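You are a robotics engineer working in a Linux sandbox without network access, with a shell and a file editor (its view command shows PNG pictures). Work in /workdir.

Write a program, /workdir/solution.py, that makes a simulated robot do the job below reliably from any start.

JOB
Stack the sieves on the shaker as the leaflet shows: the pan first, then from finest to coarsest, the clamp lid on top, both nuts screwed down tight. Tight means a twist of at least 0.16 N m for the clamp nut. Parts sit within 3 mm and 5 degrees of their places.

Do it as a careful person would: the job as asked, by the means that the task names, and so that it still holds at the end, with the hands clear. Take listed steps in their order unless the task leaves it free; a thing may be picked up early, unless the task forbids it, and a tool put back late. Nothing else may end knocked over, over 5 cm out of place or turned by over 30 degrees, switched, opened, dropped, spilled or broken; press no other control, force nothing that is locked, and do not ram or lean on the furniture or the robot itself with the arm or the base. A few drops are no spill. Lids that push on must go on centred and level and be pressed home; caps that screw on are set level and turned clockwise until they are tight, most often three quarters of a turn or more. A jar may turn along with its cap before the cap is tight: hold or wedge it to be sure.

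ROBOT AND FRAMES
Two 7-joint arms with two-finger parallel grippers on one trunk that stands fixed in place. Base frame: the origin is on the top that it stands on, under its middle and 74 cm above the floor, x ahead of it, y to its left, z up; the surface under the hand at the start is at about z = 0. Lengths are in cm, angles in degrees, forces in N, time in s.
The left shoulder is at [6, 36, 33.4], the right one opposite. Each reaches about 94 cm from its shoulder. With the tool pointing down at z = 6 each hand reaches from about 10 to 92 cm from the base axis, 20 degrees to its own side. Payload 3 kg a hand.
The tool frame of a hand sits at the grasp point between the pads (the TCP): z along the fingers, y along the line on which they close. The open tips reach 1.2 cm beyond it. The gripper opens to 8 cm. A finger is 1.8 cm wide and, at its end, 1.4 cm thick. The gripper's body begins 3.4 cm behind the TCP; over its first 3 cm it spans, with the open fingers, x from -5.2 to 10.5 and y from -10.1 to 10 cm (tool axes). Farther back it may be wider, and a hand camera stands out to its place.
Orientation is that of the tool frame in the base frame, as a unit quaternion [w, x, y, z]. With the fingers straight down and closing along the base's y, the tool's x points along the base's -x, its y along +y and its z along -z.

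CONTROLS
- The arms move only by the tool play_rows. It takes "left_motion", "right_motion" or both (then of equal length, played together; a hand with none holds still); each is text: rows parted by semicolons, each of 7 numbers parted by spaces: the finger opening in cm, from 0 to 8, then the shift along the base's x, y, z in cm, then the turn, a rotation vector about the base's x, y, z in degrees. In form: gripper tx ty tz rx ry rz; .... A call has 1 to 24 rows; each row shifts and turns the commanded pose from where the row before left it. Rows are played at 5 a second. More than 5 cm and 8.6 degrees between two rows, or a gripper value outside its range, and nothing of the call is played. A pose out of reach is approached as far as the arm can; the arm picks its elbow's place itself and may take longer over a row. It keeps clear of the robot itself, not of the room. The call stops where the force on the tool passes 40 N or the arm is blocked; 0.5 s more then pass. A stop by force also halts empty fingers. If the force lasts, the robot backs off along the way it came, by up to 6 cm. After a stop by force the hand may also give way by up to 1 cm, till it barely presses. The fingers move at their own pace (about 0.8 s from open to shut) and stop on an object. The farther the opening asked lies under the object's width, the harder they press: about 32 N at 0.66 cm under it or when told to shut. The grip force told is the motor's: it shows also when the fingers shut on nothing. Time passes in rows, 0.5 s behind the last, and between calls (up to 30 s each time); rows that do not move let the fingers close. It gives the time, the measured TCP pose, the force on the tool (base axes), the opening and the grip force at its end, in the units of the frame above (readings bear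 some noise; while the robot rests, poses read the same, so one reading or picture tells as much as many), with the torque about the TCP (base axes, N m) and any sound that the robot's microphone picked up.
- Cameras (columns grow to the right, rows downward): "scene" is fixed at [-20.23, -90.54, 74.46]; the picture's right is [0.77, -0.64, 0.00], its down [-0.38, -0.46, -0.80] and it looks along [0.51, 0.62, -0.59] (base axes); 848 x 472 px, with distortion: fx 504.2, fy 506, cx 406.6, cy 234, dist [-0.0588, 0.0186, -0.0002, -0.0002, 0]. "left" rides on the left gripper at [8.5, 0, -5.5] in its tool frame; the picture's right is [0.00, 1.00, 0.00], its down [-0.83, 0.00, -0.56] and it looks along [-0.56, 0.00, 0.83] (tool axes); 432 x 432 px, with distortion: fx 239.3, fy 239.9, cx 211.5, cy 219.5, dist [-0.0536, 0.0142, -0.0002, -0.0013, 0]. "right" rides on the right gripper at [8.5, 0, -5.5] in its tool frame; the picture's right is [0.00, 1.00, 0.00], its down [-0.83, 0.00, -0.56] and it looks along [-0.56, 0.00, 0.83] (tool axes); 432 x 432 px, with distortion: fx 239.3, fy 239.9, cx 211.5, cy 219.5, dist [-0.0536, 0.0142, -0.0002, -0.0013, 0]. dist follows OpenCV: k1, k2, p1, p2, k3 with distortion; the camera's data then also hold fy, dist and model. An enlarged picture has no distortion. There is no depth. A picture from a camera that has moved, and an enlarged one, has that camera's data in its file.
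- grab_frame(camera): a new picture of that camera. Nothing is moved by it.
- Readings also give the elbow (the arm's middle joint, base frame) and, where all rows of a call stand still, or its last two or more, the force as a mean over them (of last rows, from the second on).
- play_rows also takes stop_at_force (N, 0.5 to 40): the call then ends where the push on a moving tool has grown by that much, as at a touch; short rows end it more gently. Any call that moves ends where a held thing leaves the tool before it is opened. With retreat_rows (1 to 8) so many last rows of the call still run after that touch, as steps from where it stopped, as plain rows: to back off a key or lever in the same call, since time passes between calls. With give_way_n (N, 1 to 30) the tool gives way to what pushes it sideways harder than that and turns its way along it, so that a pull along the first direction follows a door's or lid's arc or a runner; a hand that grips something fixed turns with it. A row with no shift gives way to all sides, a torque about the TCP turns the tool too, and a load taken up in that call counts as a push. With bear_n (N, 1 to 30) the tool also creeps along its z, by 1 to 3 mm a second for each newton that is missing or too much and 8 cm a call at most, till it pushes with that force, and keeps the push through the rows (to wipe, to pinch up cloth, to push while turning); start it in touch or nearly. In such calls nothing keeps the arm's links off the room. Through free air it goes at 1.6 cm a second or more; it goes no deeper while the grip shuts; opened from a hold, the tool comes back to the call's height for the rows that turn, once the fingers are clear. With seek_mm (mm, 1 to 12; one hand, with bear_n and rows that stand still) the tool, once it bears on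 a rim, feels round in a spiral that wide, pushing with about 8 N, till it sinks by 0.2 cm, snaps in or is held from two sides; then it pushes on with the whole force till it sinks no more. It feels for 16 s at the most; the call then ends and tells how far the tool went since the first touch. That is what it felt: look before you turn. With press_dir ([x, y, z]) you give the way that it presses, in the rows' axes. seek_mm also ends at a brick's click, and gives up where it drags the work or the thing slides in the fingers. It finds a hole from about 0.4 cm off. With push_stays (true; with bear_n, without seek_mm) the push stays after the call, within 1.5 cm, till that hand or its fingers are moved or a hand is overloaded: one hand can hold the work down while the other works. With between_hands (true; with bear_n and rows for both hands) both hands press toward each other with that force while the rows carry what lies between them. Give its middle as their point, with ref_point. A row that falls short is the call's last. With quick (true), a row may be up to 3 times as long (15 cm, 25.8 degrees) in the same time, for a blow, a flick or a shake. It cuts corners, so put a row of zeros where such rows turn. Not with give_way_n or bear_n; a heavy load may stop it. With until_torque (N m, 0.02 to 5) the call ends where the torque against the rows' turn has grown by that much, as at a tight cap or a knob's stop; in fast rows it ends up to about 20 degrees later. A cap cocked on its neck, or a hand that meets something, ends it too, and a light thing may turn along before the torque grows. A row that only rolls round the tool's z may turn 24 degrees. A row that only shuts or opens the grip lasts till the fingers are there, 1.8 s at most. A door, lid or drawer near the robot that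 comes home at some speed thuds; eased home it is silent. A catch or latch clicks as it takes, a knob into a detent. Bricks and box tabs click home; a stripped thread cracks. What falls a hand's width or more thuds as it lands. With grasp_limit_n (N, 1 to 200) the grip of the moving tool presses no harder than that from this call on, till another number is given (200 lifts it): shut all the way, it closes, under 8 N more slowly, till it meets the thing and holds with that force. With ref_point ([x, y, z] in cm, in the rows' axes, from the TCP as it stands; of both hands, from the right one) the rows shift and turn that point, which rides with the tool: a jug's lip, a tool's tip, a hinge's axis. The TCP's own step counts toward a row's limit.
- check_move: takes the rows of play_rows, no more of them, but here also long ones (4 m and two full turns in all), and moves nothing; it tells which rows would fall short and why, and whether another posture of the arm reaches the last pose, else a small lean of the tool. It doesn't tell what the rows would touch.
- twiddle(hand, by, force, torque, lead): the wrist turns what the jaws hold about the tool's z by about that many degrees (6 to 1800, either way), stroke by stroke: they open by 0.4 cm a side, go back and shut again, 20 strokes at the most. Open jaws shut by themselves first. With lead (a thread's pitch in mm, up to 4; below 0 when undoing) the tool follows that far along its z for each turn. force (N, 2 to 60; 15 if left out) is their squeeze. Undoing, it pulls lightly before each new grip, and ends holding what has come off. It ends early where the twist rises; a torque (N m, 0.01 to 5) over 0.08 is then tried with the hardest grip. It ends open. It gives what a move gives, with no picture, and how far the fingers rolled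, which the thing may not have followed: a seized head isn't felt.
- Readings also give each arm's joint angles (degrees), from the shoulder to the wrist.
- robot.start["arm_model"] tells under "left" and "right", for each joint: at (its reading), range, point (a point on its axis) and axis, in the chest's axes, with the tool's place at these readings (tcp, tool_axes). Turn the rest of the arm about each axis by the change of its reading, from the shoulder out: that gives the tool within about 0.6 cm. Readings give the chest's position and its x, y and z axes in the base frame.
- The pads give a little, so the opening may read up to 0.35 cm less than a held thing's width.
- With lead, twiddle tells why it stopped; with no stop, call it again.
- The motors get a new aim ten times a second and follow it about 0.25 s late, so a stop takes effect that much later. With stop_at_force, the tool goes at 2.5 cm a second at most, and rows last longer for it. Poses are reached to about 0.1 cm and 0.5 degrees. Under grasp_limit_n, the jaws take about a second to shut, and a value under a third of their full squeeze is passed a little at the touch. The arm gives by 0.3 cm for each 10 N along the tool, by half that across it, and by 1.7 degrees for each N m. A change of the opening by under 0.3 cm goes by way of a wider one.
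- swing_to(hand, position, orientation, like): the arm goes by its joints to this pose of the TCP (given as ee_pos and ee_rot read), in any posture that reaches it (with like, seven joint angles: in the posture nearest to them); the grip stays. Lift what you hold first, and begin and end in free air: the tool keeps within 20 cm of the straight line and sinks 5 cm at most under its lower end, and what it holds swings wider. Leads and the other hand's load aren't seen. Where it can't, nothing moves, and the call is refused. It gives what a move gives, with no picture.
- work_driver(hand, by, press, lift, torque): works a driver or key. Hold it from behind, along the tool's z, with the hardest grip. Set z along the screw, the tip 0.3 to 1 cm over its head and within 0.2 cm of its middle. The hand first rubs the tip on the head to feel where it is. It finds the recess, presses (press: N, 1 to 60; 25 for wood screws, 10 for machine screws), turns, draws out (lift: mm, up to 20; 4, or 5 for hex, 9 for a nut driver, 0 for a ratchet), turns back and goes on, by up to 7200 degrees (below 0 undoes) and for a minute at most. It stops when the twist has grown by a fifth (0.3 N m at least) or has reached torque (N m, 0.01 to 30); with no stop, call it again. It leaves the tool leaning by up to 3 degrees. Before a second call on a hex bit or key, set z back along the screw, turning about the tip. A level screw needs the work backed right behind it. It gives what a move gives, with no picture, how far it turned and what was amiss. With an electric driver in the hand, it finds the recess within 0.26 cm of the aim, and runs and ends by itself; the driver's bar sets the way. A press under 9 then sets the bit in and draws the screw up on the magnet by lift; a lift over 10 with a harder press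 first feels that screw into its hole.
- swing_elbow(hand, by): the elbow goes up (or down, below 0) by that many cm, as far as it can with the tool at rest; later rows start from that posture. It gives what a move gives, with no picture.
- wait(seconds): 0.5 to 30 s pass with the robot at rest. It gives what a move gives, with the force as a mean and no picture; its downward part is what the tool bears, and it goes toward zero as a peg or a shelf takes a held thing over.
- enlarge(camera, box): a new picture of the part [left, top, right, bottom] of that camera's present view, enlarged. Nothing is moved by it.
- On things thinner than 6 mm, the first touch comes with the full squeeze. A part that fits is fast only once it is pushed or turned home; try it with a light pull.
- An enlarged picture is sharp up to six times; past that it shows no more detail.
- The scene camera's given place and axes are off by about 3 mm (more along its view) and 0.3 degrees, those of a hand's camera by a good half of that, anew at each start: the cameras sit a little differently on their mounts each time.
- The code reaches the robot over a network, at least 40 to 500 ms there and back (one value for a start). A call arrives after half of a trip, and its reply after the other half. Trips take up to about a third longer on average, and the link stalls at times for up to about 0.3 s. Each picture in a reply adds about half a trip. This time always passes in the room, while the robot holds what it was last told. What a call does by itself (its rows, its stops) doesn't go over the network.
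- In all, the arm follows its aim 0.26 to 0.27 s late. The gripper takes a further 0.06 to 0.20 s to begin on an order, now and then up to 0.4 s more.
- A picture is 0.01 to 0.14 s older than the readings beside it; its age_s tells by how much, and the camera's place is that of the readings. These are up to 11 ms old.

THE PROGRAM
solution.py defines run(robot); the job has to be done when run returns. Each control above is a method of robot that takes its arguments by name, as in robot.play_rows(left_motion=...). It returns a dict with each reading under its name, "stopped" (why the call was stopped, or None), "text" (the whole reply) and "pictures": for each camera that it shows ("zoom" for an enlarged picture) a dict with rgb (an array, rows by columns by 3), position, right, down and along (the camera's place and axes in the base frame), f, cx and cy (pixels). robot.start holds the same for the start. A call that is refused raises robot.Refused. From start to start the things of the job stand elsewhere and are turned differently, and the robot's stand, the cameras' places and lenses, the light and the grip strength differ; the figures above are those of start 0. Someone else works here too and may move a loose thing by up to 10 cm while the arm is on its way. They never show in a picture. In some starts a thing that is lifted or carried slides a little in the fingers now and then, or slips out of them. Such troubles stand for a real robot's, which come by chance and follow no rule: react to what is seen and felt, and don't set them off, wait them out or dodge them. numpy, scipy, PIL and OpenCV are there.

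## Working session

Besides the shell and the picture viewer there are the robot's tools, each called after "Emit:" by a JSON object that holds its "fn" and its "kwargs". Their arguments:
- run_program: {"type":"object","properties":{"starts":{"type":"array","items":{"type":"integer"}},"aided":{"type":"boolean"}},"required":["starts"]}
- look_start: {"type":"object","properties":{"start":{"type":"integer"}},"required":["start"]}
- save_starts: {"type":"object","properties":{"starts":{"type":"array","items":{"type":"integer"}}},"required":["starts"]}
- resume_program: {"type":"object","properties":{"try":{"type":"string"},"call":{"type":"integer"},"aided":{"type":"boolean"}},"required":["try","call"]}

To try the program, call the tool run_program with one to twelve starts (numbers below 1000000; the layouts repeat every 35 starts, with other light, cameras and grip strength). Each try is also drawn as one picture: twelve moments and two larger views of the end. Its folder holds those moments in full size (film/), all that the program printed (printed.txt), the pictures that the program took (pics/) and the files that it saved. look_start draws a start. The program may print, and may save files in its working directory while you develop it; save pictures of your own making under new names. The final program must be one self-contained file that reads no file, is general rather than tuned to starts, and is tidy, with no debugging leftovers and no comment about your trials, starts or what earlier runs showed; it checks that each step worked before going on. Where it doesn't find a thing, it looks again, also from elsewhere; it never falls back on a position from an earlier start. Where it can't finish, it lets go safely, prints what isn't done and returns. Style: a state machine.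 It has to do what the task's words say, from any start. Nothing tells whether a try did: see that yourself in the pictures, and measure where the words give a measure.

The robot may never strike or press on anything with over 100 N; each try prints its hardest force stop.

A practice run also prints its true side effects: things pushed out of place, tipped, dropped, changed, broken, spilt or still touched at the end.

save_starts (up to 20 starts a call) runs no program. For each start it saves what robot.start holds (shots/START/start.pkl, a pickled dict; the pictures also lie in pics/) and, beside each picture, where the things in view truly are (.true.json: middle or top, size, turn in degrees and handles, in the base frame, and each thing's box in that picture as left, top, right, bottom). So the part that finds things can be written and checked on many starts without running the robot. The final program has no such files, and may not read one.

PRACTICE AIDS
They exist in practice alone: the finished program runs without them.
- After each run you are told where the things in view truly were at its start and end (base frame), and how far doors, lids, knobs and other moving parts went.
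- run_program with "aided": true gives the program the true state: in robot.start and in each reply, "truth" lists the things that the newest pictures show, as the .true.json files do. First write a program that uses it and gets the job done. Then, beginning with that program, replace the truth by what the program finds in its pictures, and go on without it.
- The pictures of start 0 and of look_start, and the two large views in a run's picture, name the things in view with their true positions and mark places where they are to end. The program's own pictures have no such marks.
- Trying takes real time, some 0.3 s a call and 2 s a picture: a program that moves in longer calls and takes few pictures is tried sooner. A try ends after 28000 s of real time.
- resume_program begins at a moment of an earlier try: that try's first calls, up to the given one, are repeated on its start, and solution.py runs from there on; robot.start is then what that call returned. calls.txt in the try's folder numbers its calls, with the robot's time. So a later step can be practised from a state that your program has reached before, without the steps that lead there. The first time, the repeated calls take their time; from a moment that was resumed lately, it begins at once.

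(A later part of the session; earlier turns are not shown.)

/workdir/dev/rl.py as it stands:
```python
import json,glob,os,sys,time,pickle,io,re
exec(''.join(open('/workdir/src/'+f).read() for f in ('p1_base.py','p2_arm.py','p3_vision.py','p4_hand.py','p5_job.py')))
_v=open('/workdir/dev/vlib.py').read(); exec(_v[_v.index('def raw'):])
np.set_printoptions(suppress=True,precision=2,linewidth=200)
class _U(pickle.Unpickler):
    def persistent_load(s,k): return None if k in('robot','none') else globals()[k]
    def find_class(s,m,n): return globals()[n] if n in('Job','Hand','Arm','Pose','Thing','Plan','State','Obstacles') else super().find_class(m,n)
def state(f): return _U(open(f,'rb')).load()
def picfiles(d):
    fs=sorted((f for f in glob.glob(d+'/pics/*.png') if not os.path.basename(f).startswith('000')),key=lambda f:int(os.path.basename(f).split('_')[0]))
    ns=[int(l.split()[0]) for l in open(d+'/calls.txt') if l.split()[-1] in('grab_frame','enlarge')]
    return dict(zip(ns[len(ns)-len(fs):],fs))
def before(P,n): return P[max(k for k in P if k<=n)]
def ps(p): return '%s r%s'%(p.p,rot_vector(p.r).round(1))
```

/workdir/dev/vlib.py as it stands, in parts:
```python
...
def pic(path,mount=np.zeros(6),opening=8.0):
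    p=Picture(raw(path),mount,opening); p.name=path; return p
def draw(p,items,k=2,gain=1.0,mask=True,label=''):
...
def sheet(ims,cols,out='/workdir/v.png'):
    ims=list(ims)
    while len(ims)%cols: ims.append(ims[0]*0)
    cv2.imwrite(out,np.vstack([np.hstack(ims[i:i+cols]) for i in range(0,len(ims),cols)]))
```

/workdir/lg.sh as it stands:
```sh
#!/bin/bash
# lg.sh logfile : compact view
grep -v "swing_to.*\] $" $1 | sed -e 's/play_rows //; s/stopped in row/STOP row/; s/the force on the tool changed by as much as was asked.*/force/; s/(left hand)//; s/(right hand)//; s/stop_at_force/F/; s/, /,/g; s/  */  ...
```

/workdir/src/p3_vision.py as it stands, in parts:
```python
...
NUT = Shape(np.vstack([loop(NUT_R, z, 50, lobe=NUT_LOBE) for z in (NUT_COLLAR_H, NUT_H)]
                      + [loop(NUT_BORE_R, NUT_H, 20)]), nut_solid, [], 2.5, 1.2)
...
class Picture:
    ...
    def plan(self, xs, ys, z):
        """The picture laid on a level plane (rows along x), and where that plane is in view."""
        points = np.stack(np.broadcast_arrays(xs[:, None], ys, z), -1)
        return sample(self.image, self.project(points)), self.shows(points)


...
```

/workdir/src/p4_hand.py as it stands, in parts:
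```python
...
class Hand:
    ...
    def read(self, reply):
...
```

View /workdir/v.png

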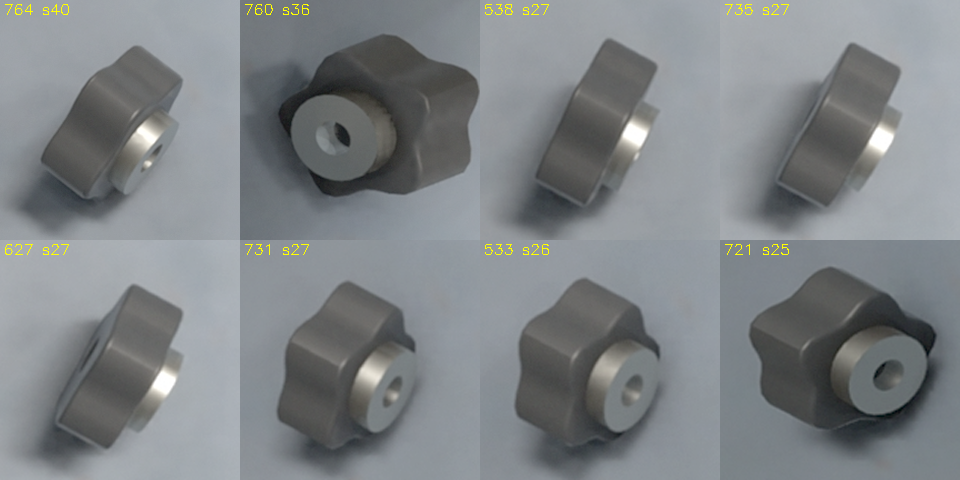

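```bash
cd /workdir && ./lg.sh runs/029_start25/log.txt 230 > /tmp/l.txt; grep -n "!! carry" -B8 -A12 /tmp/l.txt | cut -c1-260; grep -n "plan nut\|!! \|fit aim NUT\|identify NUT.*\[ *[67]\." /tmp/l.txt | cut -c1-260 | tail -42
```

```text
85- #188 234s l p[19.83,54.74,11.92] F[-0.7,0.6,-0.8] T[0.03,-0.01,0.02] w0.44 q[27,16,-93,159,-142,-27,64]   err [0.02 0.07 0.01] [ 0.09 0.03 -0.05]
86- fit feel_grip SIEVE [18.47 49.85 9.05] moved [-0.01 0.02 -0.04] tilt 0.9 q 0.74
87- grip [ 0.07 -5.08 2.85] [-0.53 0.47 0.26] w 0.44 score 0
88- pick [18.51 49.7 0. ] r[ 0. 0. -15.]
89-CARRY begins after call 190
90- #192 244s l {'F': 15} p[43.32,49.78,16.17] F[-0.2,-0.4,-0.7] T[0.06,-0.03,-0.02] w0.44 q[41,-3,-78,153,-112,-8,41]   err [-0.01 0.03 -0.1 ] [-0.3 0.16 0.02]
91- #193 252s l {'F': 15} p[53.54,38.67,21.67] F[-0.3,0.3,-0.2] T[0.03,-0.02,-0.02] w0.44 q[75,25,-86,131,-135,-22,87]   err [-0.07 0.02 -0.18] [ 0.16 -0.27 -0.17]
92- #194 256s l {'F': 15} p[52.31,28.5,24.66] F[0.6,-0.5,-1.5] T[0.03,-0.05,-0.04] w0.44 q[82,23,-76,120,-164,-33,117] ['left hand out of reach,approached as far as the arm can: row 6 (row 6: joint 5,6,7 at its end (1 is at the shoul
93: !! carry Trouble('the left hand did not get through: it fell short')
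94-RECOVER begins after call 194
95-CARRY begins after call 195
96- fit feel_grip SIEVE [ 48. -36.01 9.01] moved [-0.01 -0.01 0.04] tilt 0.1 q 0.69
97- grip [ 0.08 -5.09 2.81] [ 0.17 -0.3 0.02] w 0.44 score 0
98-SET_DOWN begins after call 203
99- #204 273s l {'F': 6} p[46.17,-31.09,4.83] F[-0.2,-0.3,-0.7] T[0.02,0.06,0.04] w0.44 q[59,66,0,56,0,58,79]   err [-0.1 0.08 0.05] [ 0.02 -0.05 -0.32]
100- #205 276s l {'F': 4} p[46.42,-31.3,2.92] F[-0.6,0.2,-0.5] T[-0.05,0.08,0.03] w0.44 q[59,70,0,52,0,58,80] ["STOP row 12 : force  err [ 0.15 -0.13 0.44] [-0.02 0.17 0.15]
101- #206 277s l p[46.42,-31.3,2.92] F[-0.4,0.3,0.3] T[0.02,-0.04,0.0] w2.95 q[59,70,0,52,0,58,80] 
102- #207 279s l {'F': 6} p[46.41,-31.3,5.95] F[0.0,0.0,0.0] T[0.02,-0.02,0.01] w2.95 q[59,66,0,54,0,59,80]   err [-0.01 0. 0.03] [-0.11 -0.02 0. ]
103- #208 280s l p[46.32,-31.38,11.95] F[-0.4,0.0,0.0] T[0.02,0.03,0.03] w2.95 q[59,60,0,56,0,63,80]   err [-0.09 -0.08 0. ] [ 0.11 0.02 -0. ]
104-CHOOSE begins after call 208
105- plan sieve with wires 1.6 mm apart right grip [ 0. -5.12 2.9 ] pick [ 48. -36. 0.] r[ 0. 0. -85.] [ 3. 10. -2. 143. 1. 27. 85.] place [29.88 4.98 8.3 ] r[-0.1 0. 80. ] [ 66. -13. -1. 138. -0. 55. -14.] 1.5s
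12: fit identify NUT [ 6.99 -4.41 -0.01] moved [ 0.11 0.03 -0.01] tilt 0.0 q 0.54
13: fit identify NUT [ 6.97 -4.92 0.03] moved [-0.08 0.14 0.03] tilt 0.1 q 0.83
93: !! carry Trouble('the left hand did not get through: it fell short')
289: !! grasp Trouble('the lid is not where it was')
301: fit identify NUT [ 7.26 -4.85 -0.03] moved [ 0.02 -0.08 -0.03] tilt 0.1 q 0.61
302: fit identify NUT [ 7.21 -4.67 -0.06] moved [ 0. 0.11 -0.06] tilt 0.0 q 0.78
356: plan nut right grip [-0.71 0. 1.76] pick [ 50.74 -24.04 0. ] r[ 0. 0. -72.] [-42. 19. 50. 142. 14. 30. 67.] place [ 48. -28. 0.] r[ 0. 0. 20.] [ 11. 14. 1. 135. -4. 53. -5.] 0.7s
358: fit aim NUT [ 50.68 -23.9 0.08] moved [-0.06 0.14 0.08] tilt 0.0 q 0.83
362: fit aim NUT [ 50.69 -23.9 0.05] moved [-0. 0.02 0.05] tilt 0.0 q 0.73
384: plan nut right grip [0. 0. 1.9] pick [ 48. -28. 0.] r[ 0. 0. 20.] [ 5. 6. 6. 151. -2. 22. -8.] place [29.91 13.84 23.93] r[ -0.1 0. 100. ] [ 55. 4. 10. 121. -1. 56. -35.] 0.3s
386: fit aim NUT [ 47.76 -28.08 -0.05] moved [-0.24 -0.08 -0.05] tilt 0.0 q 0.70
390: fit aim NUT [ 47.82 -28.05 -0.04] moved [ 0.08 0.03 -0.04] tilt 0.1 q 0.66
428: !! choose Trouble('neither arm can take the nut to its place')
433: fit identify NUT [ 7.17 -4.8 -0.04] moved [-0.03 -0.03 -0.04] tilt 0.0 q 0.57
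434: !! survey Trouble('not found: nut')
438: fit identify NUT [ 7.11 -4.74 -0.06] moved [-0.04 0.05 -0.06] tilt 0.1 q 0.89
444: !! choose Trouble('neither arm can take the nut to its place')
447: fit identify NUT [ 7.1 -4.65 -0.1 ] moved [-0.02 0.07 -0.1 ] tilt 0.0 q 0.79
453: !! choose Trouble('neither arm can take the nut to its place')
457: fit identify NUT [ 7.16 -4.66 -0.01] moved [-0.08 0.16 -0.01] tilt 0.0 q 0.88
463: plan nut right grip [-1.09 0. 1.56] pick [ 7.16 -4.66 0. ] r[ 0. 0. 110.8] [ 96. -7. -6. 167. 139. 17. 22.] place [ 24. -20. 0.] r[ -0. -0. -160.] [ 34. -4. 2. 162. 11. 56. 7.] 1.9s
465: fit aim NUT [ 7.16 -4.68 -0.01] moved [ 0. -0.02 -0.01] tilt 0.0 q 0.52
469: fit aim NUT [ 7.2 -4.66 0.13] moved [0.04 0.02 0.13] tilt 0.0 q 0.17
470: !! grasp Trouble('the nut is not where it was')
476: fit identify NUT [ 7.1 -4.77 -0.07] moved [-0.05 -0.01 -0.07] tilt 0.1 q 0.89
483: !! choose Trouble('neither arm can take the nut to its place')
486: fit identify NUT [ 7.17 -4.81 -0.04] moved [-0.06 0.01 -0.04] tilt 0.0 q 0.54
487: !! survey Trouble('not found: nut')
491: fit identify NUT [ 7.19 -4.8 -0.05] moved [-0.03 -0.05 -0.05] tilt 0.0 q 0.63
492: fit identify NUT [ 7.12 -4.66 -0.09] moved [-0.13 0.06 -0.09] tilt 0.0 q 0.83
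498: plan nut right grip [-1.09 0. 1.56] pick [ 7.13 -4.68 0. ] r[ 0. 0. 110.3] [ 94. -7. -4. 167. 140. 17. 22.] place [ 24. -20. 0.] r[ -0. -0. -160.] [ 34. -4. 2. 162. 11. 56. 7.] 1.9s
500: fit aim NUT [ 7.19 -4.69 0.08] moved [ 0.06 -0.02 0.08] tilt 0.0 q 0.51
504: fit aim NUT [ 7.22 -4.7 0.05] moved [0.02 0.01 0.05] tilt 0.0 q 0.19
505: !! grasp Trouble('the nut is not where it was')
511: fit identify NUT [ 7.19 -4.77 -0.05] moved [ 0.02 0.02 -0.05] tilt 0.0 q 0.57
512: fit identify NUT [ 6.92 -4.69 -0.06] moved [-0.05 0.05 -0.06] tilt 0.1 q 0.73
518: !! choose Trouble('neither arm can take the nut to its place')
```

```bash
cd /workdir && sed -n 463,470p /tmp/l.txt | cut -c1-200; cat > /tmp/t.py <<'E'
exec(open('/workdir/dev/rl.py').read())
d='runs/029_start25'; P=picfiles(d)
import glob
fs=sorted(glob.glob(d+'/st_*_grasp.pkl')); job,_,n=state(fs[-1]); h=job.hand; print(n,h.name)
ks=[k for k in P if n-6<=k<=n+4]; print(ks)
ims=[]
for k in ks:
    p=pic(P[k],h.mount,8.0 if k<n else 5.5)
    im=draw(p,[(NUT,job.plan.pick)],k=1,gain=1.8); ims.append(cv2.resize(im,(400,400)))
sheet(ims,4)
E
python /tmp/t.py
```

```text
 plan nut right grip [-1.09 0. 1.56] pick [ 7.16 -4.66 0. ] r[ 0. 0. 110.8] [ 96. -7. -6. 167. 139. 17. 22.] place [ 24. -20. 0.] r[ -0. -0. -160.] [ 34. -4. 2. 162. 11. 56. 7.] 1.9s
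APPROACH begins after call 748
 fit aim NUT [ 7.16 -4.68 -0.01] moved [ 0. -0.02 -0.01] tilt 0.0 q 0.52
 #756 1367s r {'F': 8} p[7.18,-4.61,5.44] F[0.0,-0.6,-0.1] T[0.01,0.02,-0.01] w5.47 q[91,7,-4,164,146,27,10]   err [-0.1 0.09 0.05] [ 0.08 -0.05 -0.18]
 pick [ 7.16 -4.68 0. ] r[ 0. 0. 112.3]
GRASP begins after call 756
 fit aim NUT [ 7.2 -4.66 0.13] moved [0.04 0.02 0.13] tilt 0.0 q 0.17
 !! grasp Trouble('the nut is not where it was')
913 right
[911, 912, 915, 916]
```

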